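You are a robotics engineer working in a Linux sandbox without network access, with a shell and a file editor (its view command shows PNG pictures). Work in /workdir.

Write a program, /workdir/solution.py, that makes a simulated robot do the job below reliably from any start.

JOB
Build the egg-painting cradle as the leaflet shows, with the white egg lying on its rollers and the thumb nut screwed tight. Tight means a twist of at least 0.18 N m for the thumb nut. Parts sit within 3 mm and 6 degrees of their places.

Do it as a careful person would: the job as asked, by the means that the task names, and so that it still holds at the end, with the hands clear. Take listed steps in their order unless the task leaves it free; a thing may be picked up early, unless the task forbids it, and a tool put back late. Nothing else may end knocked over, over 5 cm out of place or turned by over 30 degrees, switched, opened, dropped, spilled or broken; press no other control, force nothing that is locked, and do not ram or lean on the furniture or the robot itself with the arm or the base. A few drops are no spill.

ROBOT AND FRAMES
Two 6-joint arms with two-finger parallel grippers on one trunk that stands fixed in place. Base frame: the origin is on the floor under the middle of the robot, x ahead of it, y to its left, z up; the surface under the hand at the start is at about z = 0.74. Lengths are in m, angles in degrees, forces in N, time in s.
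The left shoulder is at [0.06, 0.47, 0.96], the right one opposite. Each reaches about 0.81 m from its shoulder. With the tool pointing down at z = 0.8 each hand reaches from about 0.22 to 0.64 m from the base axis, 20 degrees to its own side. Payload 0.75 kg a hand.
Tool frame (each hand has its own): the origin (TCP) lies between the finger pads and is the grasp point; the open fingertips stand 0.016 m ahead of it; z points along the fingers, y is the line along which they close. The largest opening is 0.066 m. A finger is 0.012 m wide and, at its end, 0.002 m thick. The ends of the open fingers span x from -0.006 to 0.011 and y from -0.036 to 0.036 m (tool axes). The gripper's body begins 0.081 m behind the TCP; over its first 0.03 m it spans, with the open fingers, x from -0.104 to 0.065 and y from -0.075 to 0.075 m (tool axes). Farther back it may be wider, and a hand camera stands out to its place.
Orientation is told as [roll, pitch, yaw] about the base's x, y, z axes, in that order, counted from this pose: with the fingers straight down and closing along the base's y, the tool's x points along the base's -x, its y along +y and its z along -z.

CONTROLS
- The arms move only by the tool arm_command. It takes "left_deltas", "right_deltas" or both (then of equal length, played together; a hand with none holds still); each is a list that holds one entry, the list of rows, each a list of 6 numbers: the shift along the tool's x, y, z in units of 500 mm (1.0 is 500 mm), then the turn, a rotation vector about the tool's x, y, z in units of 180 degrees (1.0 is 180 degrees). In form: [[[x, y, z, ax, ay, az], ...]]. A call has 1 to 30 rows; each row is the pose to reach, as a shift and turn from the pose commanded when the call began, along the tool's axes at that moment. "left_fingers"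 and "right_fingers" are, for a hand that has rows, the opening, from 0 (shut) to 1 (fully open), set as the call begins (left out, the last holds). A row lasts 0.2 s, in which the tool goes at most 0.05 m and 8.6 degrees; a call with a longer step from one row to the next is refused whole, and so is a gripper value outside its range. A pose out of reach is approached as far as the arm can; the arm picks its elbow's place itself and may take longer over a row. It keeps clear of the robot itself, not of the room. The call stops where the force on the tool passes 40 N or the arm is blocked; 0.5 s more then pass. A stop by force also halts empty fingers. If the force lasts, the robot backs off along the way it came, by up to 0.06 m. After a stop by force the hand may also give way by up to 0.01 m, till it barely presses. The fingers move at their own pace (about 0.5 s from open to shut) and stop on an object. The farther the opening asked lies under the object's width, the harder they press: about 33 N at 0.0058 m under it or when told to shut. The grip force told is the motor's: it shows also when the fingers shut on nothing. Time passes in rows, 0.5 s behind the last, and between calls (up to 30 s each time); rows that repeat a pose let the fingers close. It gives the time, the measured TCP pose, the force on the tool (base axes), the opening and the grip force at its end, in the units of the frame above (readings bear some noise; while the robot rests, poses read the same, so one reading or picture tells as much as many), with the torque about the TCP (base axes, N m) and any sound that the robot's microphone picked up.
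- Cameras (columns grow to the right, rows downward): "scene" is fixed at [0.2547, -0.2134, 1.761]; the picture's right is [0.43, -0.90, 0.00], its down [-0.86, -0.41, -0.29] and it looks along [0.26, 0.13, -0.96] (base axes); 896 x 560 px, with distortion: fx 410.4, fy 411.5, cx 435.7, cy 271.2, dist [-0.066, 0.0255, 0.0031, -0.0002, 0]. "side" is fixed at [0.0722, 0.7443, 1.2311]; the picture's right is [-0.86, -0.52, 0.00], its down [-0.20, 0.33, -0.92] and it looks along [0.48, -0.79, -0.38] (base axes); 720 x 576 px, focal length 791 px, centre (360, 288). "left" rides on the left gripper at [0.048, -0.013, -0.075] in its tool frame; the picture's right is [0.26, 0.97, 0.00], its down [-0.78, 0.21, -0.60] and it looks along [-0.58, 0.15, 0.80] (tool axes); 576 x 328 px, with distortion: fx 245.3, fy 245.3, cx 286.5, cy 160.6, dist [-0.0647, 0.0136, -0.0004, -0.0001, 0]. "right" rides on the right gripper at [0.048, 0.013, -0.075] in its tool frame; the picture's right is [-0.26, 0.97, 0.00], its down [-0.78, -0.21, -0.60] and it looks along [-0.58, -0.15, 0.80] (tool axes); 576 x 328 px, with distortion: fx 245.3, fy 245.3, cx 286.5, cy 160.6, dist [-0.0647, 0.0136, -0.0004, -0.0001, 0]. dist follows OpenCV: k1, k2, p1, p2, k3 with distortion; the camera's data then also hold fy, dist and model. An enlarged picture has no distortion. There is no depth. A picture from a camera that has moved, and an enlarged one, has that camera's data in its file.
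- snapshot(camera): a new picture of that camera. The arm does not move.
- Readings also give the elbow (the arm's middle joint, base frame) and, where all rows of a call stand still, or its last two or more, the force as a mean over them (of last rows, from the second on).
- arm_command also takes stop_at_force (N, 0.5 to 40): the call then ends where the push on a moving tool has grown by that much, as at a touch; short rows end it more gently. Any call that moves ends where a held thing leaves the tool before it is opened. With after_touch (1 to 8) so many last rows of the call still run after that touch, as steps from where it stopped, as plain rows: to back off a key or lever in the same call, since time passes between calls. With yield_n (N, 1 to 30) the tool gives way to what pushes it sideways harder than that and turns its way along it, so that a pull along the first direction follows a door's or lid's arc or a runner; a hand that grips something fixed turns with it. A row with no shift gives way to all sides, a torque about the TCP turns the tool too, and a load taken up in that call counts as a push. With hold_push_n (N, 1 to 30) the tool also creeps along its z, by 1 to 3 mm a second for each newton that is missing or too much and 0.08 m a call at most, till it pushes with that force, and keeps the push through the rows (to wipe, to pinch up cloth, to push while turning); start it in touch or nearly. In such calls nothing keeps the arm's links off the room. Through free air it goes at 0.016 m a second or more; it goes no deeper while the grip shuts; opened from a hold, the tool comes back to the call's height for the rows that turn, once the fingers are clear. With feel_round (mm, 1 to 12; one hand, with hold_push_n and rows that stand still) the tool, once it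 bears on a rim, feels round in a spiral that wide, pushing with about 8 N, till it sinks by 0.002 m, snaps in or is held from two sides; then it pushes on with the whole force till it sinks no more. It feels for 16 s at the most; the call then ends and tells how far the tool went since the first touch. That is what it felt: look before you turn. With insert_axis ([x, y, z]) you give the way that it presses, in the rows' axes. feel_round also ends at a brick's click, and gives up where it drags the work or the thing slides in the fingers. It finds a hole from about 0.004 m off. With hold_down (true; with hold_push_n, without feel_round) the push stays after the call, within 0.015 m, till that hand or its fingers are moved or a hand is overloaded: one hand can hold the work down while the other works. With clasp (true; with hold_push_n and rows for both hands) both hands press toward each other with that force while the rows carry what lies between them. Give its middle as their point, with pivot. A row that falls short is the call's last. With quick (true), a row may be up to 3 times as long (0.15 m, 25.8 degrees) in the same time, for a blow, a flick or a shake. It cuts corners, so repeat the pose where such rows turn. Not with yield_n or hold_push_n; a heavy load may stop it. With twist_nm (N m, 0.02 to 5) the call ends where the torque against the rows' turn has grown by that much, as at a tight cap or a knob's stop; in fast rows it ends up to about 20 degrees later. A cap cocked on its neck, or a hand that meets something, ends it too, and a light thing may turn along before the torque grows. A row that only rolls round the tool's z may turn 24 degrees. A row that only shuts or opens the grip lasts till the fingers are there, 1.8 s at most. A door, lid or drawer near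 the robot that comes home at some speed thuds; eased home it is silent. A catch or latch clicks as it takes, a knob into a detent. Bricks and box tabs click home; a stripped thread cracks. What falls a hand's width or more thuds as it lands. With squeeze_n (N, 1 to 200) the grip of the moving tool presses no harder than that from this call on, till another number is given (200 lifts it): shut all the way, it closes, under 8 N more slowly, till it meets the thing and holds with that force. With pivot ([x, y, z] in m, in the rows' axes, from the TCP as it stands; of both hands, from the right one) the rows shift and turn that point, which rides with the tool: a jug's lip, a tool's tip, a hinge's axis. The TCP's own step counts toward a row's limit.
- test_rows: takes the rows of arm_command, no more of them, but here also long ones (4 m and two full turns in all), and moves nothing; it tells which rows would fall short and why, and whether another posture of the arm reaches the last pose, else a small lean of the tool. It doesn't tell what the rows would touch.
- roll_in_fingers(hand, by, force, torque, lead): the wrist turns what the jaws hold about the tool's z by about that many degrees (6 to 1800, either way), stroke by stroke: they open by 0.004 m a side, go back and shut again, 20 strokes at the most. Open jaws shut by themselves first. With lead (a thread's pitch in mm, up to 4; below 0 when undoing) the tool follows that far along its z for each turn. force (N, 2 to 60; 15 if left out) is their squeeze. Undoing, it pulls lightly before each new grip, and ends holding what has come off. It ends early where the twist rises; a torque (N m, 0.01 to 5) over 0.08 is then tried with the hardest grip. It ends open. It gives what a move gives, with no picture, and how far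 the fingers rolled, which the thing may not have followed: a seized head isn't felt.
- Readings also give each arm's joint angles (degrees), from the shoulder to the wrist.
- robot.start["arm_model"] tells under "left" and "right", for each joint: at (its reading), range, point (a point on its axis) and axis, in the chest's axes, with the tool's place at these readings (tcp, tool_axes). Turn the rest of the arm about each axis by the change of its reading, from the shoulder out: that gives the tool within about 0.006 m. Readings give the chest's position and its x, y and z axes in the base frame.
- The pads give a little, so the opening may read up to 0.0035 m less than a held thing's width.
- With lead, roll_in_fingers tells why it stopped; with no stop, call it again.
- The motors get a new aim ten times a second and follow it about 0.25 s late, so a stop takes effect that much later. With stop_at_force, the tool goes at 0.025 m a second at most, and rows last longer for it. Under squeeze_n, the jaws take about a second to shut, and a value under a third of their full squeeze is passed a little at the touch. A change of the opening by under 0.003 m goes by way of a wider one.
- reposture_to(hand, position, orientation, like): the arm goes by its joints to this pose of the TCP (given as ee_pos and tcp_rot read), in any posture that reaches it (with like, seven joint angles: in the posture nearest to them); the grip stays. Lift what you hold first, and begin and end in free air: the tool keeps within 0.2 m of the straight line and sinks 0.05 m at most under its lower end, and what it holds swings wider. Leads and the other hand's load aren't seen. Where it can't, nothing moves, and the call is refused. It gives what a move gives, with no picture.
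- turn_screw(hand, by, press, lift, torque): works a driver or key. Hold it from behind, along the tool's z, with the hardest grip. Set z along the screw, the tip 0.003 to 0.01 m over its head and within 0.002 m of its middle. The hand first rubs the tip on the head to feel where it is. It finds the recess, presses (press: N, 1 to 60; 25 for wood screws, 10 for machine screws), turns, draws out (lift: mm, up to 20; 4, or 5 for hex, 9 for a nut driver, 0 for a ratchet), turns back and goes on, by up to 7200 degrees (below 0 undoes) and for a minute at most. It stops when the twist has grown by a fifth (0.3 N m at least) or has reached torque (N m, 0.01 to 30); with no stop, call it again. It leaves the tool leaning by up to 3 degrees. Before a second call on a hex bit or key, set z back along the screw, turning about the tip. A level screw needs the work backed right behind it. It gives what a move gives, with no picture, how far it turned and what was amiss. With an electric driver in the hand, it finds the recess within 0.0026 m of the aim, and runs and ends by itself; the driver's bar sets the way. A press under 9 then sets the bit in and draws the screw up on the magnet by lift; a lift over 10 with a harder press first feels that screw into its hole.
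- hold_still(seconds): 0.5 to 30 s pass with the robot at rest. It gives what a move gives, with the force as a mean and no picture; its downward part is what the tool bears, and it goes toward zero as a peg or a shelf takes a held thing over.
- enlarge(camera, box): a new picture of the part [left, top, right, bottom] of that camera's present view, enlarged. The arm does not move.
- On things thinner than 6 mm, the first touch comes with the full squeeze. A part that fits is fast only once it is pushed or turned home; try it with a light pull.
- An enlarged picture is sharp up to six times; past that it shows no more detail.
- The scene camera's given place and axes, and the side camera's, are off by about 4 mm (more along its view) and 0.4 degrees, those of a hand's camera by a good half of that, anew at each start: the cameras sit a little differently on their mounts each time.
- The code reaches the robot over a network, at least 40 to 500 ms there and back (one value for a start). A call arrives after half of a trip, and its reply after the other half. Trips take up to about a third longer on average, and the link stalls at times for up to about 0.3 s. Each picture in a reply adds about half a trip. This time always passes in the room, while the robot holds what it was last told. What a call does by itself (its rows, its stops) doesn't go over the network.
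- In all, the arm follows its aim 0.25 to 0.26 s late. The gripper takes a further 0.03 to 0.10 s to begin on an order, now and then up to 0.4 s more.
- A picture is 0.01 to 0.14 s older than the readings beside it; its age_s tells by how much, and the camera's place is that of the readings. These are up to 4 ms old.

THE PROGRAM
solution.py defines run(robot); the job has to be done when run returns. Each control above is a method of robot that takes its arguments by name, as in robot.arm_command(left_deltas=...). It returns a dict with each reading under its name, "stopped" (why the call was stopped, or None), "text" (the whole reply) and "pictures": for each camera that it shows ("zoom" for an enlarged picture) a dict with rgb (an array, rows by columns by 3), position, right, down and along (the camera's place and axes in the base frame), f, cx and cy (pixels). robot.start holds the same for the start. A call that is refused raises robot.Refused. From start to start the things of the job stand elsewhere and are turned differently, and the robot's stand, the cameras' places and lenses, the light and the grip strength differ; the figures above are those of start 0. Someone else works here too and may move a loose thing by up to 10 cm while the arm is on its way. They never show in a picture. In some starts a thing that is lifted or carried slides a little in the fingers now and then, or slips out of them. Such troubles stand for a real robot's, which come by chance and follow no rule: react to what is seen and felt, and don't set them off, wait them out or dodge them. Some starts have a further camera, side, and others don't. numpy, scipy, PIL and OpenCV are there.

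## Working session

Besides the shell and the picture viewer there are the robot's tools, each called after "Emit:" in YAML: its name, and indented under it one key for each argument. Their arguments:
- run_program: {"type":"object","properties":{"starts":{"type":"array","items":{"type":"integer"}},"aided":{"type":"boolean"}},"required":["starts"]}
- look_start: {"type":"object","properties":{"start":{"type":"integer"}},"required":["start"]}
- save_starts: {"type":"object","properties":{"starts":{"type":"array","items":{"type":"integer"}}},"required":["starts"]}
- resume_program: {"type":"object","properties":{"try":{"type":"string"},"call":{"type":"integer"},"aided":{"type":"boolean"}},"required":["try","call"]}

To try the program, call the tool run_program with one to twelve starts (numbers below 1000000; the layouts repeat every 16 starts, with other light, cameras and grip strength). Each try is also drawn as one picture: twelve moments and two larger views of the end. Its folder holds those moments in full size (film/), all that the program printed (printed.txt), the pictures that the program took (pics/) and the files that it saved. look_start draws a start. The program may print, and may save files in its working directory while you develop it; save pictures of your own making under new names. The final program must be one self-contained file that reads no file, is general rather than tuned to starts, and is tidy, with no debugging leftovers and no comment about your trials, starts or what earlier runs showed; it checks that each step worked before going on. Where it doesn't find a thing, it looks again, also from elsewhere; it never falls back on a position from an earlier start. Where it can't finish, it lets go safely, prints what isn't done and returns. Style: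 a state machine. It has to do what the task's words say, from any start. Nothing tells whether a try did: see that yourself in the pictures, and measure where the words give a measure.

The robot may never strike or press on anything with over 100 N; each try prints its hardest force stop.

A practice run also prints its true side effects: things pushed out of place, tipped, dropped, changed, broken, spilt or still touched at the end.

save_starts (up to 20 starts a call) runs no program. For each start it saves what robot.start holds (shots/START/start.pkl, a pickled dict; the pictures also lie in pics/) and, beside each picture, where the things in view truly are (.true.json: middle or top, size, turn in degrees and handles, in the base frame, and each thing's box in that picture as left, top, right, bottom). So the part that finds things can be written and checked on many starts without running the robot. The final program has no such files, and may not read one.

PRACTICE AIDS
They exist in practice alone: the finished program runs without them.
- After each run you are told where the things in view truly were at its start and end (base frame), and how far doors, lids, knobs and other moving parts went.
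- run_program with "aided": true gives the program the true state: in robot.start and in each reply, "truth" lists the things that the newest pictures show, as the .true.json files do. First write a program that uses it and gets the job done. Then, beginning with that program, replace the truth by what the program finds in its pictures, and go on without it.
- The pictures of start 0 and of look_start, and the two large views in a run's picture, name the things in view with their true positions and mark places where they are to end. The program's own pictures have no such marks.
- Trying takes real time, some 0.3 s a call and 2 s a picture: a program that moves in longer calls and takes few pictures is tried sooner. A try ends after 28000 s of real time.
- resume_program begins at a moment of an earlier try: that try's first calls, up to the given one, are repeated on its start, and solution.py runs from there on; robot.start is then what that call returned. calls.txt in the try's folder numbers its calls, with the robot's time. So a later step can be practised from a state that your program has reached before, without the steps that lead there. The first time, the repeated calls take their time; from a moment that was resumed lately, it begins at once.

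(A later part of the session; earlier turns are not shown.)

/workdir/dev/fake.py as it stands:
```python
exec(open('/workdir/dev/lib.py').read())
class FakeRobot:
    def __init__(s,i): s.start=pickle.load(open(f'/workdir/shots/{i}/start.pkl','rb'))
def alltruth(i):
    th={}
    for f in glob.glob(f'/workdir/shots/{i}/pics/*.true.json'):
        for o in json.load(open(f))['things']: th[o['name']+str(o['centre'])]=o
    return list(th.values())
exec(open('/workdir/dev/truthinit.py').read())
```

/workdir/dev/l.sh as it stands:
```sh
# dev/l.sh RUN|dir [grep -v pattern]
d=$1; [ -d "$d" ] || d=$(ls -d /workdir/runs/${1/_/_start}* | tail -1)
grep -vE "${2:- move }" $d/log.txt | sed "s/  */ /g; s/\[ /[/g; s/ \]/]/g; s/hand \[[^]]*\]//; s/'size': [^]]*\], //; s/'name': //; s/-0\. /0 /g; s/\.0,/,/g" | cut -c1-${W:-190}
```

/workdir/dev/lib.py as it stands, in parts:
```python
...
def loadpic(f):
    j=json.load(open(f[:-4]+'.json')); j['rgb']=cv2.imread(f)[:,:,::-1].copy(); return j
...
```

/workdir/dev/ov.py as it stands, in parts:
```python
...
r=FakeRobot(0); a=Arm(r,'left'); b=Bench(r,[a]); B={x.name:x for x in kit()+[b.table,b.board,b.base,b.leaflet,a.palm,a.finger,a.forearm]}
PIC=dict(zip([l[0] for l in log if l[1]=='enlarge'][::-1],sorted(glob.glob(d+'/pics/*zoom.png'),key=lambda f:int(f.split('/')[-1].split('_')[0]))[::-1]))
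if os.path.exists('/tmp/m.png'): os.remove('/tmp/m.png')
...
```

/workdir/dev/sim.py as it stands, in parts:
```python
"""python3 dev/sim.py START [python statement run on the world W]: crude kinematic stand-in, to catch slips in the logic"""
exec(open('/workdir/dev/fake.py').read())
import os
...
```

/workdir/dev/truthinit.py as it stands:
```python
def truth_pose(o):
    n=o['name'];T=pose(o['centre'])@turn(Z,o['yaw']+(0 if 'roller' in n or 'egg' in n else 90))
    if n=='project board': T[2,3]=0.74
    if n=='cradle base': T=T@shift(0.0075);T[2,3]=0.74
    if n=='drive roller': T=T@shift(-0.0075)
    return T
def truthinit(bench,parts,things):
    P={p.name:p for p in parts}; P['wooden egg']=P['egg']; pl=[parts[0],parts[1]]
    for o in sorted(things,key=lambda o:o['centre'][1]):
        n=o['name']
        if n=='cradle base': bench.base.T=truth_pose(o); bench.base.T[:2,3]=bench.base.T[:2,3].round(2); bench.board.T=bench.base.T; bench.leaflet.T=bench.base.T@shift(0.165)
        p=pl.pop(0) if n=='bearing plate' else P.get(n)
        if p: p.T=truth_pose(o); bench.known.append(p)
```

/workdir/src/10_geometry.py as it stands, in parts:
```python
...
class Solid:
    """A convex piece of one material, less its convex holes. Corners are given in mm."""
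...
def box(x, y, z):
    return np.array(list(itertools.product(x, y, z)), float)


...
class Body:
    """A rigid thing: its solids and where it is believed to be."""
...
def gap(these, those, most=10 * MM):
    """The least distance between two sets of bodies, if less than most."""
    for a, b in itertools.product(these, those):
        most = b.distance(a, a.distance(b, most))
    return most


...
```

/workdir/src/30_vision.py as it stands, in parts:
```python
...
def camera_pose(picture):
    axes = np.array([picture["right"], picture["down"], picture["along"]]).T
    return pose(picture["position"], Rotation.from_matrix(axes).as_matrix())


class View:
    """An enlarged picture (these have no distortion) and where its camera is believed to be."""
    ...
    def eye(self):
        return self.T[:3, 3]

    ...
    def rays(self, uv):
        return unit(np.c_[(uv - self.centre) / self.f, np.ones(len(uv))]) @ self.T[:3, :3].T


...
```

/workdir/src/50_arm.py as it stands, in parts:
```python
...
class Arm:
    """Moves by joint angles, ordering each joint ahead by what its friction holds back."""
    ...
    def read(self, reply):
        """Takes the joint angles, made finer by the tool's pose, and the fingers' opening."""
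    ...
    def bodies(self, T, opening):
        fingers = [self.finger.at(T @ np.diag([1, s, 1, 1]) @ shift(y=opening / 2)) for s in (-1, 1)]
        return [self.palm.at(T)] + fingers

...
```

View /tmp/m.png

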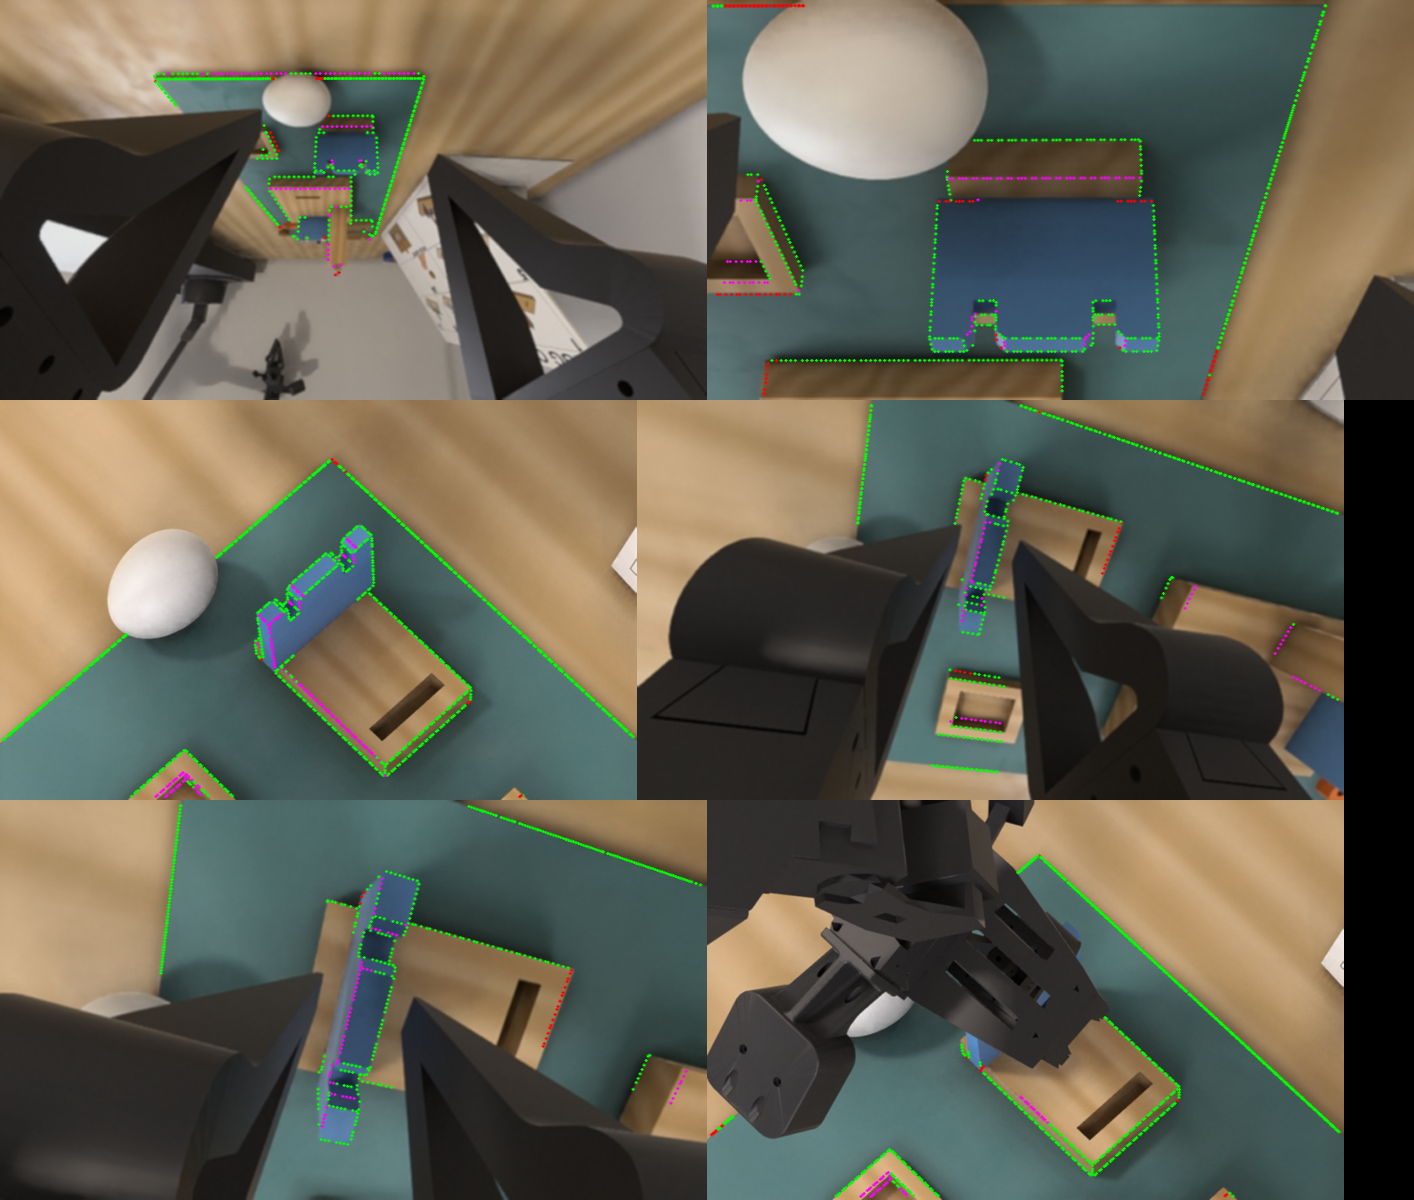

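```bash
cd /workdir && bash dev/l.sh 019_38 ' move | STATE (choose|think|grip|carry|approach)' | awk '$1>=30' | sed 's/board //; s/cpu.*wall/w/' | grep -v ' look .*plate\| look .*roller' | cut -c1-150 | head -170
```

```text
31 98 look right  0.95 base 0.94 [0.68 -0.17 0.17]
34 109 look right  0.94 base 0.78 [-1.67 -0.32 -0.35]
36 116 look right  0.97 base 0.94 [1.22 -0.09 0.63]
37 121 STATE locate right plate w 122
41 126 off [64.82 204.84 -5.52] 0.8 w 66.0 vs truth [6.4 -3.86 0.48] 90
41 126 plan 1.16 left [-48. 50. 77. 61. 36. -97.] w 8 [-0.71 0. -0.71] [481.43 -23.7 783.]
44 134 off [65.08 205.29 -6.02] 0.4 w 22.3 vs truth [6.61 -3.59 -0.02] 90
47 140 shut 6.9 32.0 err [0.58 -0.57 0.53]
50 142 off [65.98 205.56 23.42] 1.4 w 6.9 vs truth [7.6 -3.29 -1.58] -90
56 152 off [1.39 100.7 36.28] 0.6 w 6.9 vs truth [7.03 -4.01 -0.72] 270
57 156 STATE enter right plate w 174
62 157 off [-0.61 100.68 14.13] 0.1 w 6.9 vs truth [7.05 -4.1 -0.87] -90
68 169 STATE lower right plate w 195
74 172 off [-0.19 99.78 0.77] 0.3 w 6.9 vs truth [6.52 -3.81 -1.23] 270
74 172 STATE release right plate w 205
81 179 off [0.32 99.95 0.31] 0.7 w 16.8 vs truth [7.03 -3.67 -0.69] -90
81 179 STATE locate right plate w 218
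87 192 off [0.17 99.74 0.88] 1.0 w 66.0 vs truth [6.87 -3.92 -0.12] -90
87 192 plan 0.59 right [58. 53. 65. -42. 49. -102.] w 8 [-0.57 0. -0.82] [481.7 -123.66 783.]
91 200 off [0.18 99.81 1.3] 0.3 w 22.3 vs truth [6.83 -3.88 0.3] -90
96 209 shut 6.9 32.2 err [-0.43 -0.26 1.34]
99 212 off [0.33 100. 33.12] 0.8 w 6.9 vs truth [5.92 -3.81 0.12] -89
106 226 off [0.24 -0.02 33.27] 0.7 w 6.9 vs truth [6.92 -3.44 -0.73] 270
107 230 STATE enter right plate w 273
112 231 off [0.27 1.13 15.81] 0.4 w 6.9 vs truth [6.94 -3.42 -1.19] 270
121 241 off [0.3 -0.33 15.8] 0.2 w 6.9 vs truth [7.08 -3.9 -1.2] 270
125 250 STATE lower right plate w 296
133 256 off [-0.12 0.07 0.3] 0.3 w 6.9 vs truth [6.88 -3.56 -0.7] -90
133 256 STATE release right plate w 307
141 262 off [-0.1 -0.05 1.18] 0.3 w 16.8 vs truth [6.87 -3.68 0.18] -89
141 262 STATE locate left plate w 316
147 276 off [64.37 170.41 -5.46] 0.7 w 66.0 vs truth [6.51 -3.44 0.54] 90
147 276 plan 1.28 left [-45. 44. 93. 85. 32. 59.] w 8 [0.77 0. -0.64] [482.14 -28.85 783.]
152 286 off [64.25 170.33 -5.51] 0.7 w 22.3 vs truth [6.48 -3.53 0.49] 90
156 294 shut 6.9 31.7 err [-0.04 0.01 -0.66]
159 296 off [63.71 169.66 24.54] 0.9 w 6.9 vs truth [5.81 -4.94 0.54] 90
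166 308 off [1.86 -3.19 32.53] 1.1 w 6.9 vs truth [6.77 -4.01 -0.47] 90
167 312 STATE enter left plate w 356
172 314 off [0.03 0.47 15.76] 0.7 w 6.9 vs truth [6.98 -4.36 -0.24] 90
178 326 STATE lower left plate w 371
186 332 off [0.35 -1. 0.99] 0.9 w 6.9 vs truth [6.61 -4.94 -0.01] 91
186 332 STATE release left plate w 381
194 339 off [-0.17 -0.19 0.37] 0.7 w 16.8 vs truth [7.11 -4.13 -0.63] 90
194 339 STATE locate plain roller w 391
200 354 off [82.1 -190.55 -40.16] 0.3 w 66.0 vs truth [6.79 -3.55 -0.16] 0
200 354 plan 0.74 right [25. 47. 73. -8. 50. 115.] w 6 [0. 0. -1.] [499.69 -72.99 803.]
204 365 off [82.36 -190.96 -40.33] 0.6 w 20.2 vs truth [6.94 -3.9 -0.33] 0
208 372 shut 4.6 32.3 err [-0.46 -0.21 -0.08]
211 374 off [83.66 -190.05 -10.19] 0.5 w 4.6 vs truth [7.28 -3.99 -0.19] 180
220 397 off [0.59 1.68 34.33] 0.5 w 4.6 vs truth [7.22 -3.91 -0.67] -180
221 402 STATE enter plain roller w 440
226 403 off [0.16 -1.5 14.57] 0.1 w 4.6 vs truth [6.79 -4.15 -0.43] -179
229 410 STATE lower plain roller w 451
237 416 off [0.41 0.33 0.77] 0.3 w 4.6 vs truth [7.1 -3.22 -0.23] -180
237 416 STATE release plain roller w 461
244 424 off [0.07 0.24 0.62] 0.3 w 14.5 vs truth [6.7 -3.28 -0.38] -180
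244 424 STATE locate drive roller w 469
250 439 off [63.92 -190.36 -40.01] 0.4 w 66.0 vs truth [6.66 -4.1 -0.01] 0
250 439 plan 0.29 right [25. 44. 78. -2. 57. 113.] w 6 [0. 0. -1.] [465.74 -73.24 803.]
254 450 off [63.19 -190.53 -40.31] 0.3 w 20.2 vs truth [6.52 -4.24 -0.31] 0
257 455 shut 4.8 32.0 err [-0.17 -0.46 1.46]
260 457 off [64.65 -190.59 -11.16] 0.4 w 4.8 vs truth [6.94 -3.51 -0.16] 0
267 474 off [0.65 1.15 36.69] 0.4 w 4.8 vs truth [6.26 -2.99 -0.31] 0
268 479 STATE enter drive roller w 513
273 481 off [-0.41 -0.42 13.07] 0.3 w 4.8 vs truth [6.13 -3.59 0.07] 1
279 493 STATE lower drive roller w 526
288 500 off [0.22 1.6 0.68] 0.2 w 4.8 vs truth [6.9 -3.45 -0.32] 0
288 500 STATE release drive roller w 539
296 508 off [0.18 1.3 0.59] 0.3 w 14.7 vs truth [6.72 -3.7 -0.41] 1
296 508 STATE locate egg w 550
301 520 look left  0.98 base 0.67 [0.42 -0.57 -0.13] egg 0.97 [0.42 1.93 -0.75 0.04 -1.55 -179.54]
301 520 off [-103.53 112.43 -61.34] 174.7 w 66.0 vs truth [6.44 -3.48 -0.04] 0
301 520 plan 1.71 right [58. 56. 54. 4. 59. 148.] w 44 [0.17 0. -0.98] [482.97 -73.91 829.3]
307 536 look right  0.89 base 0.97 [-0.19 0.06 -0.03] egg 0.97 [-0.21 0.87 0.34 1.36 -0.11 -0.54]
307 536 off [-103.56 113.23 -61.] 173.8 w 57.5 vs truth [6.22 -2.61 0.3] 0
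312 546 shut 42.1 31.9 err [0.34 -0.5 0.06]
315 548 look right  0.98 base 0.95 [-0.03 0 -0.01] egg 0.87 [0.49 -0.08 -0.17 -1.35 0.15 0.]
315 548 off [-103.15 113.27 -31.98] 174.1 w 42.1 vs truth [6.6 -2.58 0.32] 0
323 571 look right  0.94 base 0.69 [0.08 0.18 0.17] egg 0.81 [1.41 -0.02 0.58 -1.33 -0.07 1.24]
323 571 off [1.09 -0.79 20.35] 2.0 w 42.1 vs truth [6.92 -3.49 -0.35] 1
324 576 STATE enter egg w 599
329 577 look right  0.94 base 0.65 [-0.02 -0.04 -0.06] egg 0.78 [0.3 -0.4 -0.92 -1.71 0.04 -0.68]
329 577 off [-0.85 -0.62 3.18] 1.7 w 42.1 vs truth [6.96 -3.35 -0.52] 0
332 585 STATE lower egg w 610
338 588 look right  0.95 base 0.71 [-0.12 0.11 0.08] egg 0.86 [-0.05 -0.07 -0.07 -0.29 0.04 -1.11]
338 588 off [0.5 0.42 0.63] 0.9 w 42.1 vs truth [7.19 -4.22 -0.07] 0
338 588 STATE release egg w 620
346 596 look right  0.97 base 0.76 [0.05 -0.11 0.] egg 0.82 [-0.89 0.67 -0.52 3.98 0. 3.46]
346 596 off [-0.27 1.4 0.73] 4.6 w 52.2 vs truth [6.47 -3.34 0.03] 2
346 596 TROUBLE it doesn't sit right
346 596 STATE recover egg w 630
347 603 STATE survey egg w 632
352 615 found [497.5 -73.5 740.] ('thumb nut', [409, -368, 743.0]) ('pen guide', [442, -233, 751.0]) ('egg', [495, -55, 790.0])
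352 615 STATE locate egg w 646
357 629 look right  0.98 base 0.66 [-0.1 -0.33 0.1] egg 0.28 [0.23 -0.04 -0.05 -2.11 -0.35 -0.32]
360 629 look right  0.98 base 0.71 [0.01 0.01 -0.01] egg 0.84 [-13.29 -18.27 42.32 2.89 0.38 -7.54]
360 629 off [-0.68 0.65 3.18] 3.3 w 66.0 vs truth [5.69 -4.27 2.48] 1
360 629 plan 2.24 right [53. 39. 79. -33. 43. -22.] w 44 [0. 0. -1.] [482.38 -73.92 829.3]
364 640 look right  0.98 base 0.76 [0.01 0.21 0.06] egg 0.96 [0.37 0.69 -1.78 -0.68 -0.04 0.13]
364 640 off [-0.33 1.14 1.4] 2.7 w 58.0 vs truth [6.06 -3.57 0.7] 1
369 650 shut 42.1 31.8 err [0.65 0.01 1.27]
372 652 look right  0.96 base 0.81 [-0.1 -0.02 0.08] egg 0.91 [1.14 -0.15 0.4 -0.36 0.03 -0.74]
372 652 off [1.05 1.6 32.41] 2.2 w 42.1 vs truth [6.34 -4.16 0.71] 0
378 663 look right  0.99 base 0.77 [0.14 0.1 -0.03] egg 0.83 [0.33 0.42 -0.34 -3.57 -0.03 -0.12]
378 663 off [0.79 0.07 20.76] 3.8 w 42.1 vs truth [7.23 -3.59 0.06] 0
379 667 STATE enter egg w 688
384 668 look right  0.98 base 0.81 [-0.01 -0.18 -0.05] egg 0.82 [-0.07 -0.35 -0.76 -0.62 0.01 0.31]
384 668 off [0.31 -1.43 1.61] 0.7 w 42.1 vs truth [6.74 -4.25 -0.09] 0
388 677 STATE lower egg w 697
394 680 look right  0.99 base 0.83 [0.02 -0.01 0.01] egg 0.84 [0.13 0.03 0.33 0.2 0.01 0.05]
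394 680 off [0.67 0.71 0.57] 0.4 w 42.1 vs truth [7.12 -4.12 -0.13] 0
394 680 STATE release egg w 705
402 688 look right  0.98 base 0.83 [-0.01 0.1 0.02] egg 0.75 [-1.14 0.75 -0.83 0.78 0.01 1.52]
402 688 off [-0.03 1.55 0.43] 1.8 w 52.2 vs truth [6.41 -4.19 -0.27] 0
402 688 STATE locate pen guide w 714
408 705 look right  0.98 base 0.80 [0.51 0.63 -0.02] pen guide 0.84 [-0.48 -0.12 0.4 -0.94 -3.14 -0.46]
408 705 off [-78.49 -160.71 -119.95] 1.0 w 66.0 vs truth [6.46 -3.55 0.05] 90
408 705 plan 1.22 right [47. 33. 123. -108. 32. 143.] w 24 [0.71 0. -0.71] [519.95 -72.84 871.]
411 712 look right  0.95 base 0.66 [0.42 0.16 -0.74] pen guide 0.77 [-0.2 -0.15 0.63 0.44 -0.3 0.]
411 712 off [-79.11 -160.73 -119.32] 0.7 w 38.0 vs truth [6.26 -3.7 0.68] 90
415 719 shut 23.0 32.1 err [-0.6 -0.56 0.44]
418 721 look right  0.96 base 0.60 [-0.59 -0.29 0.93] pen guide 0.73 [-0.28 -1.2 0.57 -0.36 0.52 0.33]
418 721 off [-79.36 -162.67 -89.06] 1.0 w 23.0 vs truth [6.42 -3.57 0.94] 90
424 733 look right  0.92 base 0.83 [-0.49 -0.37 0.02] pen guide 0.79 [2.09 0.48 0.13 -0.22 -0.6 -0.23]
424 733 off [1.74 1.95 28.87] 0.4 w 23.0 vs truth [7.02 -3.32 -0.13] 90
425 737 STATE enter pen guide w 749
430 739 look right  0.93 base 0.82 [0.01 0.06 0.] pen guide 0.79 [-1.08 0.49 -1.15 -0.45 0.61 0.3]
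430 739 off [-1.35 1.58 11.29] 0.8 w 23.0 vs truth [6.95 -3.62 0.29] 90
441 752 look right  0.90 base 0.84 [0.02 0.04 0.01] pen guide 0.77 [-0.02 -0.04 0.3 -0.19 -0.05 -0.07]
441 752 off [0.82 1.09 14.48] 0.2 w 23.0 vs truth [7.14 -3.07 0.48] 90
447 764 STATE lower pen guide w 781
454 769 look right  0.93 base 0.79 [-0.02 0.04 -0.04] pen guide 0.78 [0 -0.15 -0.34 0.2 0.02 -0.05]
454 769 off [0.46 0.12 0.45] 0.5 w 23.0 vs truth [6.76 -3.01 -0.55] 89
454 769 STATE release pen guide w 791
461 777 look right  0.92 base 0.79 [0.11 -0.07 -0.12] pen guide 0.87 [0.15 0.24 -0.15 -0.97 -0.02 -0.09]
461 777 off [0.26 -0.01 -0.03] 0.6 w 32.2 vs truth [6.68 -3.27 -0.03] 90
461 777 STATE locate thumb nut w 800
467 790 look right  0.99 base 0.00 [0 0. 0.] thumb nut 0.93 [-0.46 -0.02 8.55 -170.1 -55.27 -0.63]
467 790 off [-120.45 -294.78 -137.58] 179.9 w 66.0 vs truth [6.96 -3.95 4.32] -14
467 790 plan 1.65 right [37. 40. 102. -35. 68. -33.] w 28 [0.64 0. 0.77] [320. 0. 754.]
471 801 look right  0.78 base 0.00 [0 0. -0.] thumb nut 0.89 [-0.09 0.06 -0.21 -0.02 -0.39 0.]
471 801 off [-120.54 -294.72 -137.79] 179.5 w 42.1 vs truth [6.87 -3.89 4.11] -14
474 807 shut 25.1 31.8 err [-0.78 -0.59 0.29]
478 809 look right  0.96 base 0.00 [0 0. -0.] thumb nut 0.85 [-1.3 -2.77 0.08 0.32 -0.29 0.06]
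478 809 off [-122.67 -297.96 -110.4] 179.7 w 25.1 vs truth [6.74 -4.13 4.5] -111
486 828 look right  0.99 base 0.48 [0.35 -0.19 0.14] thumb nut 0.68 [0.74 -0.37 1.49 -0.26 -0.01 -0.22]
486 828 off [-209.1 72.37 -109.33] 90.1 w 25.1 vs truth [6.66 -7.92 0.57] -180
487 832 STATE enter thumb nut w 887
493 834 look right  0.98 base 0.65 [0.06 0.1 -0.02] thumb nut 0.65 [0.16 0.44 0.06 -0.21 0.12 0.03]
493 834 off [-209.49 71.55 -132.18] 90.5 w 25.1 vs truth [6.33 -7.65 0.72] -178
496 840 STATE lower thumb nut w 905
502 842 look right  0.98 base 0.67 [0.02 -0.03 -0.07] thumb nut 0.64 [-0.45 -0.65 -0.21 -0.1 -0.03 0.21]
502 842 off [-210.69 72.2 -134.57] 90.1 w 25.1 vs truth [6.14 -8.07 0.33] -180
502 842 STATE release thumb nut w 914
510 849 look right  0.99 base 0.59 [-0.45 -0.23 -0.34] thumb nut 0.73 [-2.67 0.23 -1.13 0.36 0. 0.03]
510 849 off [-212.91 72.77 -135.54] 89.8 w 37.0 vs truth [6.48 -7.93 0.36] 178
510 849 STATE locate thumb nut w 928
517 866 look right  0.99 base 0.96 [0.58 0.18 0.29] thumb nut 0.00 [0 0. 0 0 0. -0.]
520 866 look right  0.99 base 0.96 [0.01 0.02 0.02] thumb nut 0.00 [0 0. 0 0 0. -0.]
520 866 TROUBLE it isn't where it was
520 866 STATE recover thumb nut w 953
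520 866 STATE survey thumb nut w 953
520 866 TROUBLE row 1 steps farther than a row can; nothing moved
520 866 STATE recover thumb nut w 954
520 866 STATE survey thumb nut w 954
520 866 TROUBLE row 1 steps farther than a row can; nothing moved
520 866 STATE recover thumb nut w 954
520 866 STATE survey thumb nut w 954
520 866 TROUBLE row 1 steps farther than a row can; nothing moved
520 866 STATE recover thumb nut w 955
```

```bash
cd /workdir && bash dev/l.sh 019_38 'XXX' | awk '$1>=503 && $1<=520' | cut -c1-170 | head -20; python3 - <<'E'
import pickle,numpy as np
np.set_printoptions(precision=1,suppress=True,linewidth=200)
log,L,M=pickle.load(open('/workdir/runs/019_start38/log.pkl','rb'))
for m in M:
    if m[0]>=503: print(m[0],m[1],m[2],m[3][[0,-1]].round(),m[4])
E
H=330 python3 dev/ov.py 019_38 467 517
```

```text
503 845 move right dq [-0.02 -0.02 -0.1 -0.42 0.03 0.29] err [0.06 -0.06 0.17] F [0.2, 0.9, -2.1] w 25.1
505 849 move right dq [-0.03 0.12 -0.14 -0.18 0.32 -0.] err [-0.56 0.29 -0.13] F [0.2, 1, -1.4] w 37.0
510 849 look right  board 0.99 base 0.59 [-0.45 -0.23 -0.34] thumb nut 0.73 [-2.67 0.23 -1.13 0.36 0. 0.03]
510 849 off [-212.91 72.77 -135.54] 89.8 w 37.0 vs truth [6.48 -7.93 0.36] 178
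510 849 STATE choose thumb nut cpu 134 wall 928
510 849 STATE locate thumb nut cpu 134 wall 928
511 858 move left dq [-0.11 0.03 -0.03 0.09 0.01 -0.11] err [0.17 -0.12 0.] F [0.2, 1.8, 1.1] w 66.0
513 865 move right dq [-36.17 -9.67 34.71 147.17 -23.35 -210.43] err [45.45 -44.38 -24.91] F [0.5, 2.8, -1.3] w 37.0
517 866 look right  board 0.99 base 0.96 [0.58 0.18 0.29] thumb nut 0.00 [0 0. 0 0 0. -0.]
520 866 look right  board 0.99 base 0.96 [0.01 0.02 0.02] thumb nut 0.00 [0 0. 0 0 0. -0.]
520 866 TROUBLE it isn't where it was
520 866 STATE recover thumb nut cpu 135 wall 953
520 866 STATE survey thumb nut cpu 135 wall 953
520 866 TROUBLE row 1 steps farther than a row can; nothing moved
520 866 STATE recover thumb nut cpu 136 wall 954
520 866 STATE survey thumb nut cpu 136 wall 954
520 866 TROUBLE row 1 steps farther than a row can; nothing moved
520 866 STATE recover thumb nut cpu 136 wall 954
520 866 STATE survey thumb nut cpu 136 wall 954
520 866 TROUBLE row 1 steps farther than a row can; nothing moved
503 right [  49.2   42.8  102.8   92.6   36.3 -122.3] [[  49.   43.  103.   93.   36. -122.]
 [  49.   43.  103.   93.   36. -122.]] [  49.2   42.7  102.7   92.2   36.3 -122. ]
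505 right [  49.1   42.7  102.7   92.7   36.5 -122.5] [[  49.   41.  103.   91.   37. -121.]
 [  48.   38.  104.   87.   37. -117.]] [  48.    38.3  103.7   87.3   37.3 -117. ]
511 left [-77.1  -2.  129.3  32.4  30.4 -45.4] [[ 20. -25. 118.   0.  80.   0.]
 [ 20. -25. 118.   0.  80.   0.]] [ 19.9 -25.  118.    0.1  80.   -0.1]
513 right [  48.    38.3  103.7   87.3   37.3 -117. ] [[  48.   35.  104.   87.   37. -117.]
 [  96.   35.   83.  -48.   64.  151.]] [ 60.1  25.  117.7  99.5  41.  -59.1]
```

View /tmp/m.png

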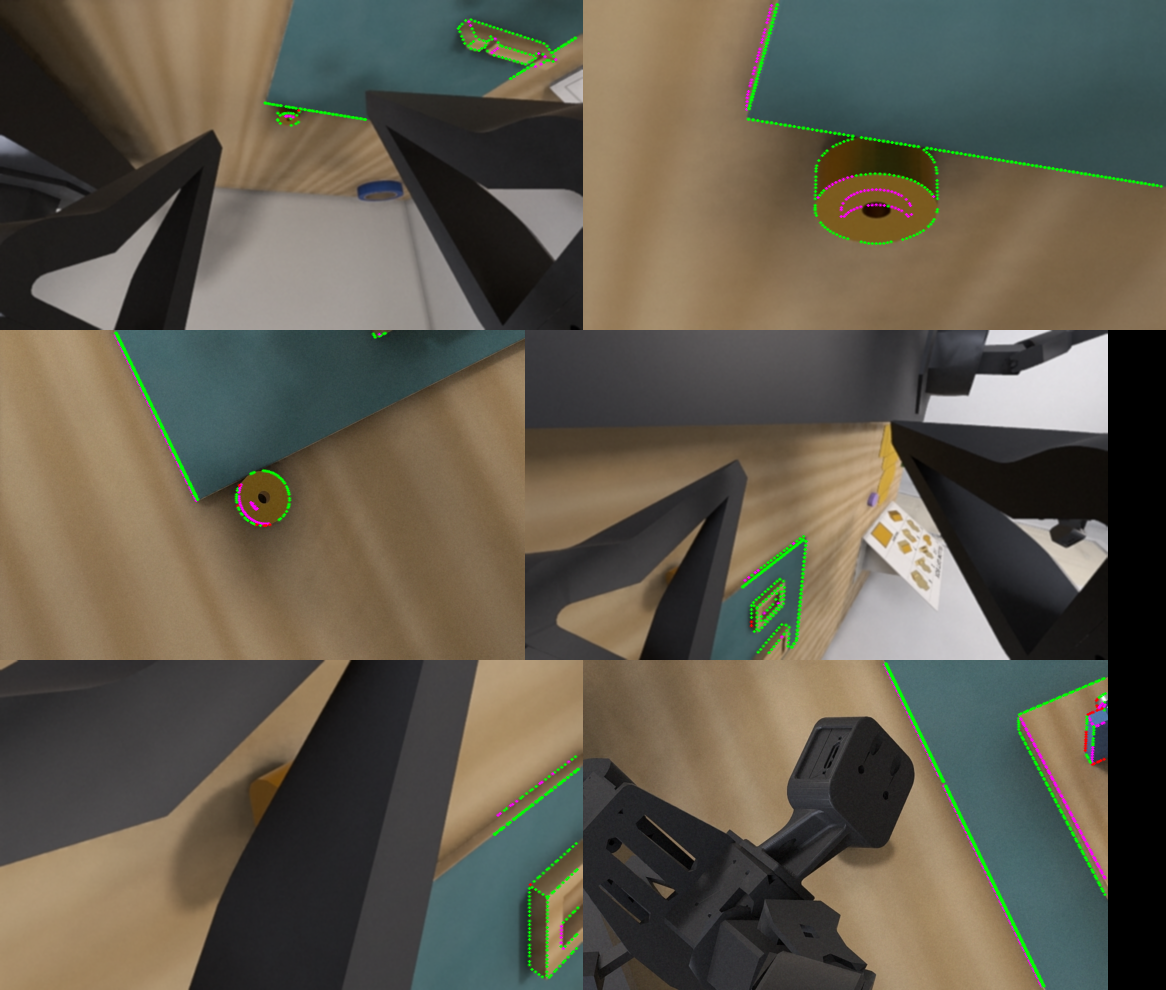

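```bash
cd /workdir && python3 - <<'E'
import pickle,numpy as np,re,collections,glob
log,L,M=pickle.load(open('/workdir/runs/019_start38/log.pkl','rb'))
for l in log:
    if l[0] in (512,513): print(l[0],len(l[2]['right_deltas'][0]),[k for k in l[3]],l[3]['text'][:1200])
C=collections.Counter()
for f in glob.glob('/workdir/runs/019*/log.pkl'):
    log,L,M=pickle.load(open(f,'rb'))
    for l in log:
        for line in l[3]['text'].split('\n'):
            C[re.sub(r'-?[\d.]+','#',line)[:110]]+=1
    print(f,[(m[0],np.abs(m[4]-m[3][-1]).max().round(1)) for m in M if np.abs(m[4]-m[3][-1]).max()>1.6])
for k,v in C.items(): print(v,k)
E
W=230 bash dev/l.sh 019_33 ' move | STATE (choose|grip|carry|approach)' | grep -A200 'STATE locate thumb' | sed 's/board //; s/cpu.*wall/w/' | grep -v ' look '| cut -c1-150 | head -70
```

```text
512 30 ['stopped', 'text', 't', 'left_ee_pos', 'left_tcp_rot', 'left_ft_force', 'left_torque', 'left_width', 'left_grip_force', 'left_joint angles', 'left_elbow', 'right_ee_pos', 'right_tcp_rot', 'right_ft_force', 'right_torque', 'right_width', 'right_grip_force', 'right_joint angles', 'right_elbow', 'right hand out of reach, approached as far as the arm can', "right joints allow a turn about the tool's z of", 'chest position', 'chest axes', 'truth'] t: 861.5
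left_ee_pos: [0.2963, 0.5556, 1.0432]
left_tcp_rot: [0.1, -7.0, 20.0]
left_ft_force: [1.1, 1.3, 1.2]
left_torque: [-0.09, 0.15, -0.02]
left_width: 0.066
left_grip_force: 0.0
left_joint angles: [-19.9, -24.9, 0.0, 118.0, -0.1, 80.0, 0.1]
left_elbow: [-0.0082, 0.4451, 1.2571]
right_ee_pos: [0.2022, 0.0068, 0.8086]
right_tcp_rot: [32.1, -18.7, 64.7]
right_ft_force: [-0.7, -1.0, -4.1]
right_torque: [0.06, -0.14, -0.13]
right_width: 0.037
right_grip_force: 0.0
right_joint angles: [60.7, 34.5, 0.0, 98.5, 52.1, 44.1, -47.3]
right_elbow: [0.1669, -0.279, 1.1741]
right hand out of reach, approached as far as the arm can: row 11 (row 11: the arm would meet the robot's body; short by 0.006 m and 3.0 degrees)
right joints allow a turn about the tool's z of: [220.0, -120.0]
chest position: [-0.0001, -0.0001, 0.96]
chest axes: [[1.0, 0.0, 0.0], [0.0, 1.0, 0.0], [0.0, 0.0, 1.0]]
513 12 ['stopped', 'text', 't', 'left_ee_pos', 'left_tcp_rot', 'left_ft_force', 'left_torque', 'left_width', 'left_grip_force', 'left_joint angles', 'left_elbow', 'right_ee_pos', 'right_tcp_rot', 'right_ft_force', 'right_torque', 'right_width', 'right_grip_force', 'right_joint angles', 'right_elbow', "right joints allow a turn about the tool's z of", 'chest position', 'chest axes', 'truth'] t: 864.6
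left_ee_pos: [0.2964, 0.5556, 1.0432]
left_tcp_rot: [0.1, -7.0, 20.0]
left_ft_force: [1.4, 0.8, 1.0]
left_torque: [-0.07, 0.09, -0.02]
left_width: 0.066
left_grip_force: 0.0
left_joint angles: [-19.8, -24.9, 0.0, 118.0, -0.1, 80.0, 0.1]
left_elbow: [-0.0082, 0.4451, 1.2571]
right_ee_pos: [0.1827, 0.0025, 0.8613]
right_tcp_rot: [56.9, -11.9, 27.7]
right_ft_force: [0.5, 2.8, -1.3]
right_torque: [-0.1, -0.15, -0.14]
right_width: 0.037
right_grip_force: 0.1
right_joint angles: [60.1, 25.0, 0.0, 117.7, 99.4, 41.0, -59.2]
right_elbow: [0.15, -0.3128, 1.2069]
right joints allow a turn about the tool's z of: [230.0, -110.0]
chest position: [-0.0001, -0.0001, 0.96]
chest axes: [[1.0, 0.0, 0.0], [0.0, 1.0, 0.0], [0.0, 0.0, 1.0]]
/workdir/runs/019_start33/log.pkl [(1034, np.float64(1.8)), (1035, np.float64(1.7)), (1036, np.float64(1.7))]
/workdir/runs/019_start38/log.pkl [(513, np.float64(210.4))]
/workdir/runs/019_start34/log.pkl [(272, np.float64(1.9))]
1216 t: #
1216 left_ee_pos: [#, #, #]
1216 left_tcp_rot: [#, #, #]
1216 left_ft_force: [#, #, #]
1216 left_torque: [#, #, #]
1216 left_width: #
1216 left_grip_force: #
1216 left_joint angles: [#, #, #, #, #, #, #]
1216 left_elbow: [#, #, #]
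1216 right_ee_pos: [#, #, #]
1216 right_tcp_rot: [#, #, #]
1216 right_ft_force: [#, #, #]
1216 right_torque: [#, #, #]
1216 right_width: #
1216 right_grip_force: #
1216 right_joint angles: [#, #, #, #, #, #, #]
1216 right_elbow: [#, #, #]
862 left joints allow a turn about the tool's z of: [#, #]
1216 chest position: [#, #, #]
1216 chest axes: [[#, #, #], [#, #, #], [#, #, #]]
354 right joints allow a turn about the tool's z of: [#, #]
1016 # times; it has an f, cx and cy of its own
104 left_mean force: [#, #, #]
104 right_mean force: [#, #, #]
3 left hand out of reach, approached as far as the arm can: row # (row #: the arm would meet the robot's body; s
1 right hand out of reach, approached as far as the arm can: row # (row #: the arm would meet the robot's body; 
857 1398 STATE locate thumb nut w 1906
863 1413 off [-214.12 12.31 -137.79] 179.8 w 66.0 vs truth [-8.15 -3.52 4.11] 81
863 1413 STATE think thumb nut w 1920
863 1413 plan 1.60 left [-76. 52. 81. 62. 60. -129.] w 28 [0.77 0. 0.64] [320. 150. 754.]
868 1425 off [-221.49 8.29 -137.52] 179.6 w 42.0 vs truth [-8.06 -3.79 4.38] 81
873 1436 shut 26.9 33.0 err [0.6 -0.89 -0.13]
877 1438 off [-223.7 9. -107.71] 160.9 w 26.9 vs truth [-9.55 -3.99 6.19] 41
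887 1462 off [-217.16 5.08 -118.34] 160.4 w 26.9 vs truth [-9.17 -4.53 3.56] 42
888 1469 STATE enter thumb nut w 1984
894 1471 off [-222.53 8.62 -135.61] 178.3 w 26.9 vs truth [-7.85 -3.67 2.29] 41
896 1478 STATE lower thumb nut w 1995
903 1481 off [-222.67 5.3 -139.14] 179.1 w 26.9 vs truth [-8.43 -3.64 2.76] 42
903 1481 STATE release thumb nut w 2002
911 1489 off [-222.69 5.6 -139.49] 179.0 w 37.0 vs truth [-8.44 -3.95 2.41] 42
911 1489 STATE locate thumb nut w 2011
917 1501 off [-221.94 8.01 -137.37] 179.3 w 66.0 vs truth [-8.73 -3.97 4.53] 42
917 1501 STATE think thumb nut w 2019
917 1501 plan 1.60 left [-77. 53. 80. 61. 61. -129.] w 28 [0.77 0. 0.64] [320. 150. 754.]
922 1514 off [-229.6 5.09 -137.34] 179.5 w 42.0 vs truth [-8.67 -3.99 4.56] 42
927 1524 shut 25.2 33.2 err [-0.19 0.92 -0.59]
931 1526 off [-231.03 4.86 -105.22] 157.8 w 25.2 vs truth [-9.15 -3.7 6.68] 159
940 1549 off [-225.07 3.46 -118.56] 155.9 w 25.2 vs truth [-7.71 -5.26 2.34] -203
941 1558 STATE enter thumb nut w 2062
947 1559 off [-230.23 5.46 -134.24] 179.5 w 25.2 vs truth [-8.47 -3.81 1.66] -201
951 1569 STATE lower thumb nut w 2073
958 1572 off [-229.84 1.09 -138.76] 178.9 w 25.2 vs truth [-8.32 -3.87 1.14] -200
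958 1572 STATE release thumb nut w 2080
966 1581 off [-229.62 1.44 -139.77] 178.7 w 36.0 vs truth [-8.32 -4.13 2.13] -200
966 1581 STATE locate thumb nut w 2088
972 1593 off [-228.82 1.74 -138.25] 178.5 w 66.0 vs truth [-8.43 -4.17 3.65] -200
972 1593 STATE think thumb nut w 2095
972 1593 plan 1.60 left [-78. 54. 79. 60. 62. -130.] w 28 [0.77 0. 0.64] [320. 150. 754.]
977 1605 off [-236.37 0.57 -137.42] 179.8 w 42.0 vs truth [-8.57 -3.99 4.48] -200
982 1616 shut 25.0 33.1 err [0.09 -0.05 -0.22]
986 1618 off [-234.14 -1.18 -106.43] 159.4 w 25.0 vs truth [-9.83 -4.09 6.47] -67
995 1643 off [-230.62 0.42 -122.65] 157.5 w 25.0 vs truth [-7.51 -4.56 1.25] -67
996 1651 STATE enter thumb nut w 2137
1002 1653 off [-237.73 3.89 -135.18] 178.7 w 25.0 vs truth [-7.46 -2.95 1.72] -66
1006 1662 STATE lower thumb nut w 2148
1013 1665 off [-236.75 -1.34 -138.42] 178.9 w 25.0 vs truth [-7.21 -3.86 1.48] -66
1013 1665 STATE release thumb nut w 2155
1021 1673 off [-238.41 -2.79 -138.25] 179.7 w 36.0 vs truth [-8.7 -4.08 3.65] -66
1021 1673 STATE locate thumb nut w 2162
1027 1687 off [-236.36 -1.84 -139.21] 179.4 w 66.0 vs truth [-8.55 -4.07 2.69] -66
1027 1687 STATE think thumb nut w 2169
1027 1687 plan 1.60 left [-79. 50. 87. 67. 55. -130.] w 28 [0.77 0. 0.64] [320. 150. 754.]
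1032 1698 off [-243.86 -1.17 -137.34] 179.7 w 42.0 vs truth [-8.76 -4.13 4.56] -66
1037 1707 shut 0.0 25.5 err [-0.92 -2.86 14.12]
1037 1707 TROUBLE the fingers missed it
1037 1707 STATE recover thumb nut w 2180
1040 1712 STATE leave thumb nut w 2182
```

View /workdir/runs/019_start38/film.png

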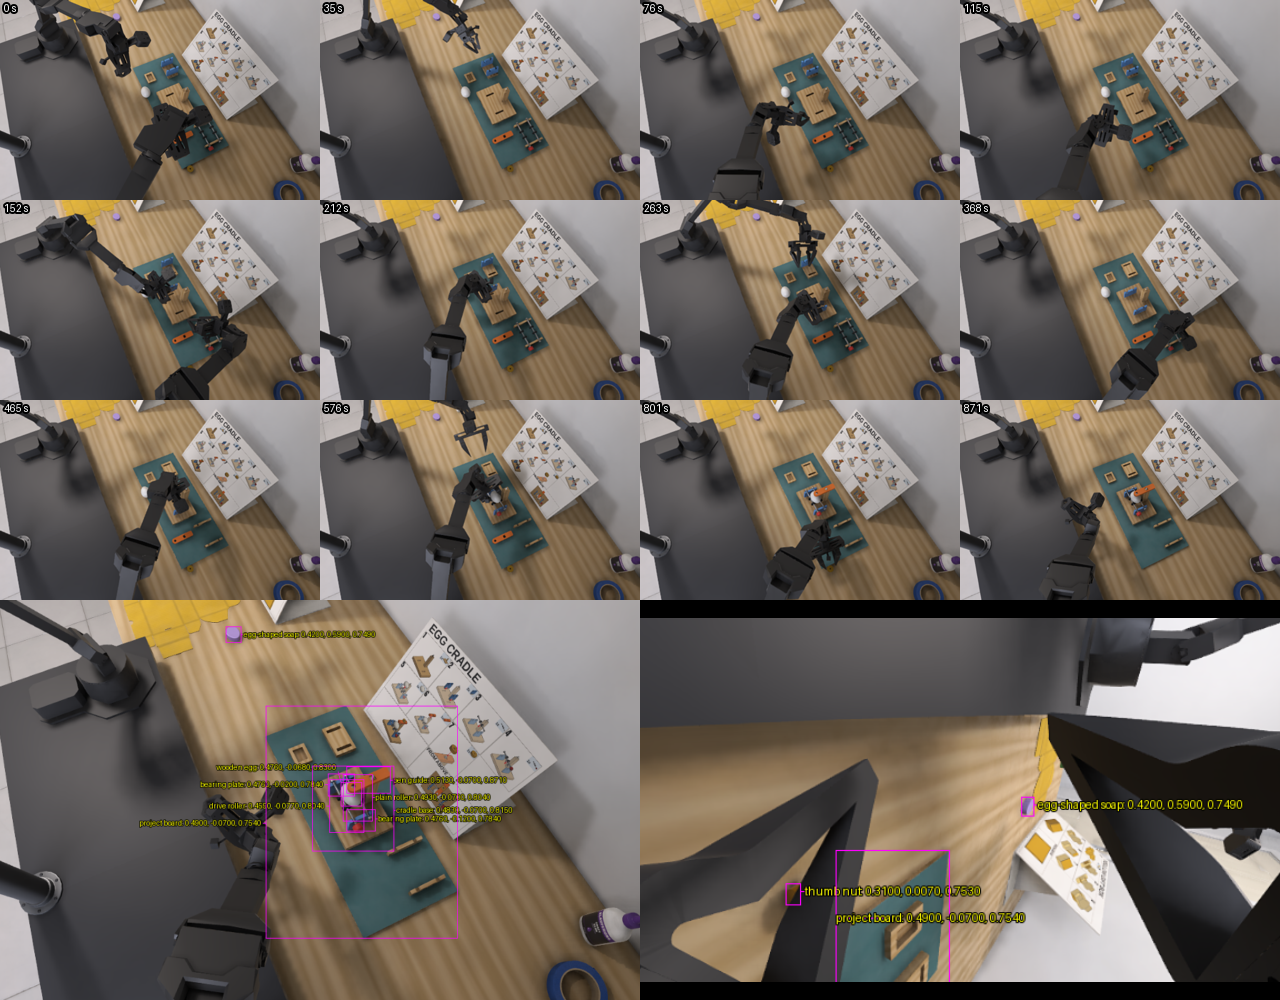

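```bash
cd /workdir && cat > /tmp/t6.py <<'E'
exec(open('/workdir/dev/fake.py').read())
d='/workdir/runs/019_start38'
log,LOOKS,MOVES=pickle.load(open(d+'/log.pkl','rb'))
PIC=dict(zip([l[0] for l in log if l[1]=='enlarge'][::-1],sorted(glob.glob(d+'/pics/*zoom.png'),key=lambda f:int(f.split('/')[-1].split('_')[0]))[::-1]))
k,T=[l for l in LOOKS if l[0]==517][0][2][0]; v=View(loadpic(PIC[k]),T)
def edge(v,cols,rng):
    out=[]
    for c in cols:
        t=v.tones[rng[0]:rng[1],c,0]; out.append((c,rng[0]+np.argmax(np.diff(t))+.5))
    return np.array(out)
uv=edge(v,range(120,250,15),(40,100)); r=v.rays(uv); print(uv[:,1],v.eye, r[:,0]/r[:,2])
s1=np.median(r[:,0]/r[:,2]); e1=v.eye-[.0065,0,0]
ks=sorted(PIC)[:3]; p=loadpic(PIC[ks[1]]); v=View(p,camera_pose(p)); print(v.size)
uv=np.array([(np.argmax(np.diff(v.tones[y,:300,0]))+.5,y) for y in range(200,500,30)]); r=v.rays(uv); print(uv[:,0],r[:,0]/r[:,2]); s2=np.median(r[:,0]/r[:,2]); e2=v.eye
z=(e2[0]-e1[0]+s1*e1[2]-s2*e2[2])/(s1-s2); print(z,e1[0]+s1*(z-e1[2]))
for f in glob.glob('/workdir/runs/019*/log.pkl'):
    for l in pickle.load(open(f,'rb'))[0]:
        for k in l[3]:
            if 'out of reach' in k: print(f[-12:-8],l[0],l[3][k],l[3][k.split()[0]+'_ee_pos'],l[3][k.split()[0]+'_joint angles'])
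E
python3 /tmp/t6.py; python3 dev/mont.py 2>&1 | head -3; cat dev/mont.py | head -20
```

```text
[94.5 94.5 94.5 93.5 93.5 93.5 93.5 92.5 92.5] [ 0.17 -0.08  0.91] [-0.13 -0.13 -0.13 -0.13 -0.13 -0.13 -0.13 -0.13 -0.13]
[896 563]
[110.5 122.5 134.5 146.5 157.5 170.5 178.5 193.5 201.5 217.5] [0.05 0.05 0.05 0.05 0.05 0.05 0.05 0.05 0.05 0.05]
0.7749333919153243 0.18452224336094702
rt33 1034 row 1 (row 1: the arm would meet the robot's body; short by 0.005 m and 0.0 degrees) [0.3055, 0.0012, 0.7769] [79.2, 48.4, 0.0, 87.0, -67.1, 56.2, 130.2]
rt33 1035 row 1 (row 1: the arm would meet the robot's body; short by 0.005 m and 1.0 degrees) [0.3055, 0.0012, 0.7766] [79.2, 48.4, 0.0, 87.0, -67.2, 56.2, 130.2]
rt33 1036 row 1 (row 1: the arm would meet the robot's body; short by 0.006 m and 1.0 degrees) [0.3054, 0.0012, 0.7765] [79.2, 48.4, 0.0, 87.0, -67.2, 56.2, 130.2]
rt38 512 row 11 (row 11: the arm would meet the robot's body; short by 0.006 m and 3.0 degrees) [0.2022, 0.0068, 0.8086] [60.7, 34.5, 0.0, 98.5, 52.1, 44.1, -47.3]
Traceback (most recent call last):
  File "/workdir/dev/mont.py", line 14, in <module>
    mont('/tmp/m.png',sys.argv[3:],int(sys.argv[1]),int(sys.argv[2]))
import sys,cv2,numpy as np
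def mont(out,files,cols=2,w=None):
    ims=[cv2.imread(f) if isinstance(f,str) else f for f in files]
    w=w or ims[0].shape[1]; h=int(ims[0].shape[0]*w/ims[0].shape[1])
    o=[]
    for im,f in zip(ims,files):
        s=min(w/im.shape[1],h/im.shape[0]); r=cv2.resize(im,None,fx=s,fy=s,interpolation=cv2.INTER_AREA if s<1 else cv2.INTER_CUBIC)
        c=np.zeros((h,w,3),np.uint8); c[:min(h,r.shape[0]),:min(w,r.shape[1])]=r[:h,:w]
        if isinstance(f,str): cv2.putText(c,f.split('/')[-1][:-4],(3,12),0,0.4,(0,255,255),1)
        o.append(c)
    while len(o)%cols: o.append(np.zeros_like(o[0]))
    cv2.imwrite(out,np.vstack([np.hstack(o[i:i+cols]) for i in range(0,len(o),cols)]))
if __name__=='__main__':
    mont('/tmp/m.png',sys.argv[3:],int(sys.argv[1]),int(sys.argv[2]))
```

View /workdir/start0/pics/000_side.png

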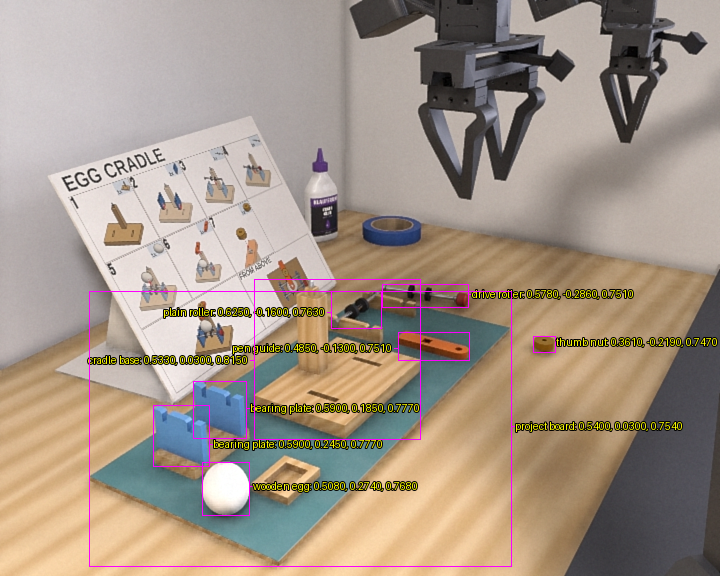

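```bash
cd /workdir && cat > /tmp/t6.py <<'E'
exec(open('/workdir/dev/fake.py').read())
r=FakeRobot(1); A={k:Arm(r,k) for k in('left','right')}
logs={f:pickle.load(open(f,'rb'))[0] for f in glob.glob('/workdir/runs/019*/log.pkl')}
for top in (800,820,833):
  deck=Body('deck',[Solid(box((-200,180),(-600,600),(700,top)),'unsure')]); o=[];ok=[]
  for f,log in logs.items():
    for l in log:
        if l[1]!='arm_command': continue
        a=A['left' if 'left_deltas' in l[2] else 'right']; a.read(l[3]); g=gap(a.bodies(a.T,a.width),[deck],.06)
        (o if any('out of reach' in k for k in l[3]) else ok).append(round(g*1e3))
  print(top,o,sorted(ok)[:14])
p=FakeRobot(0).start['pictures']['side']; v=View(p,camera_pose(p)); r=v.rays(np.array([[553,575],[719,313.]])); print(v.eye,r[:,0]/r[:,2],[v.eye[0]+r[:,0]/r[:,2]*(z-v.eye[2]) for z in (.8,.82,.833)])
E
python3 /tmp/t6.py
```

```text
800 [15, 15, 15, 2] [13, 13, 15, 15, 15, 15, 18, 18, 18, 18, 19, 19, 20, 22]
820 [11, 11, 11, -6] [4, 7, 8, 9, 9, 10, 10, 11, 11, 11, 11, 11, 11, 12]
833 [4, 4, 4, -7] [0, 2, 2, 2, 3, 3, 3, 4, 4, 4, 4, 4, 4, 5]
[0.07 0.74 1.23] [-0.27 -0.2 ] [array([0.19, 0.16]), array([0.18, 0.16]), array([0.18, 0.15])]
```

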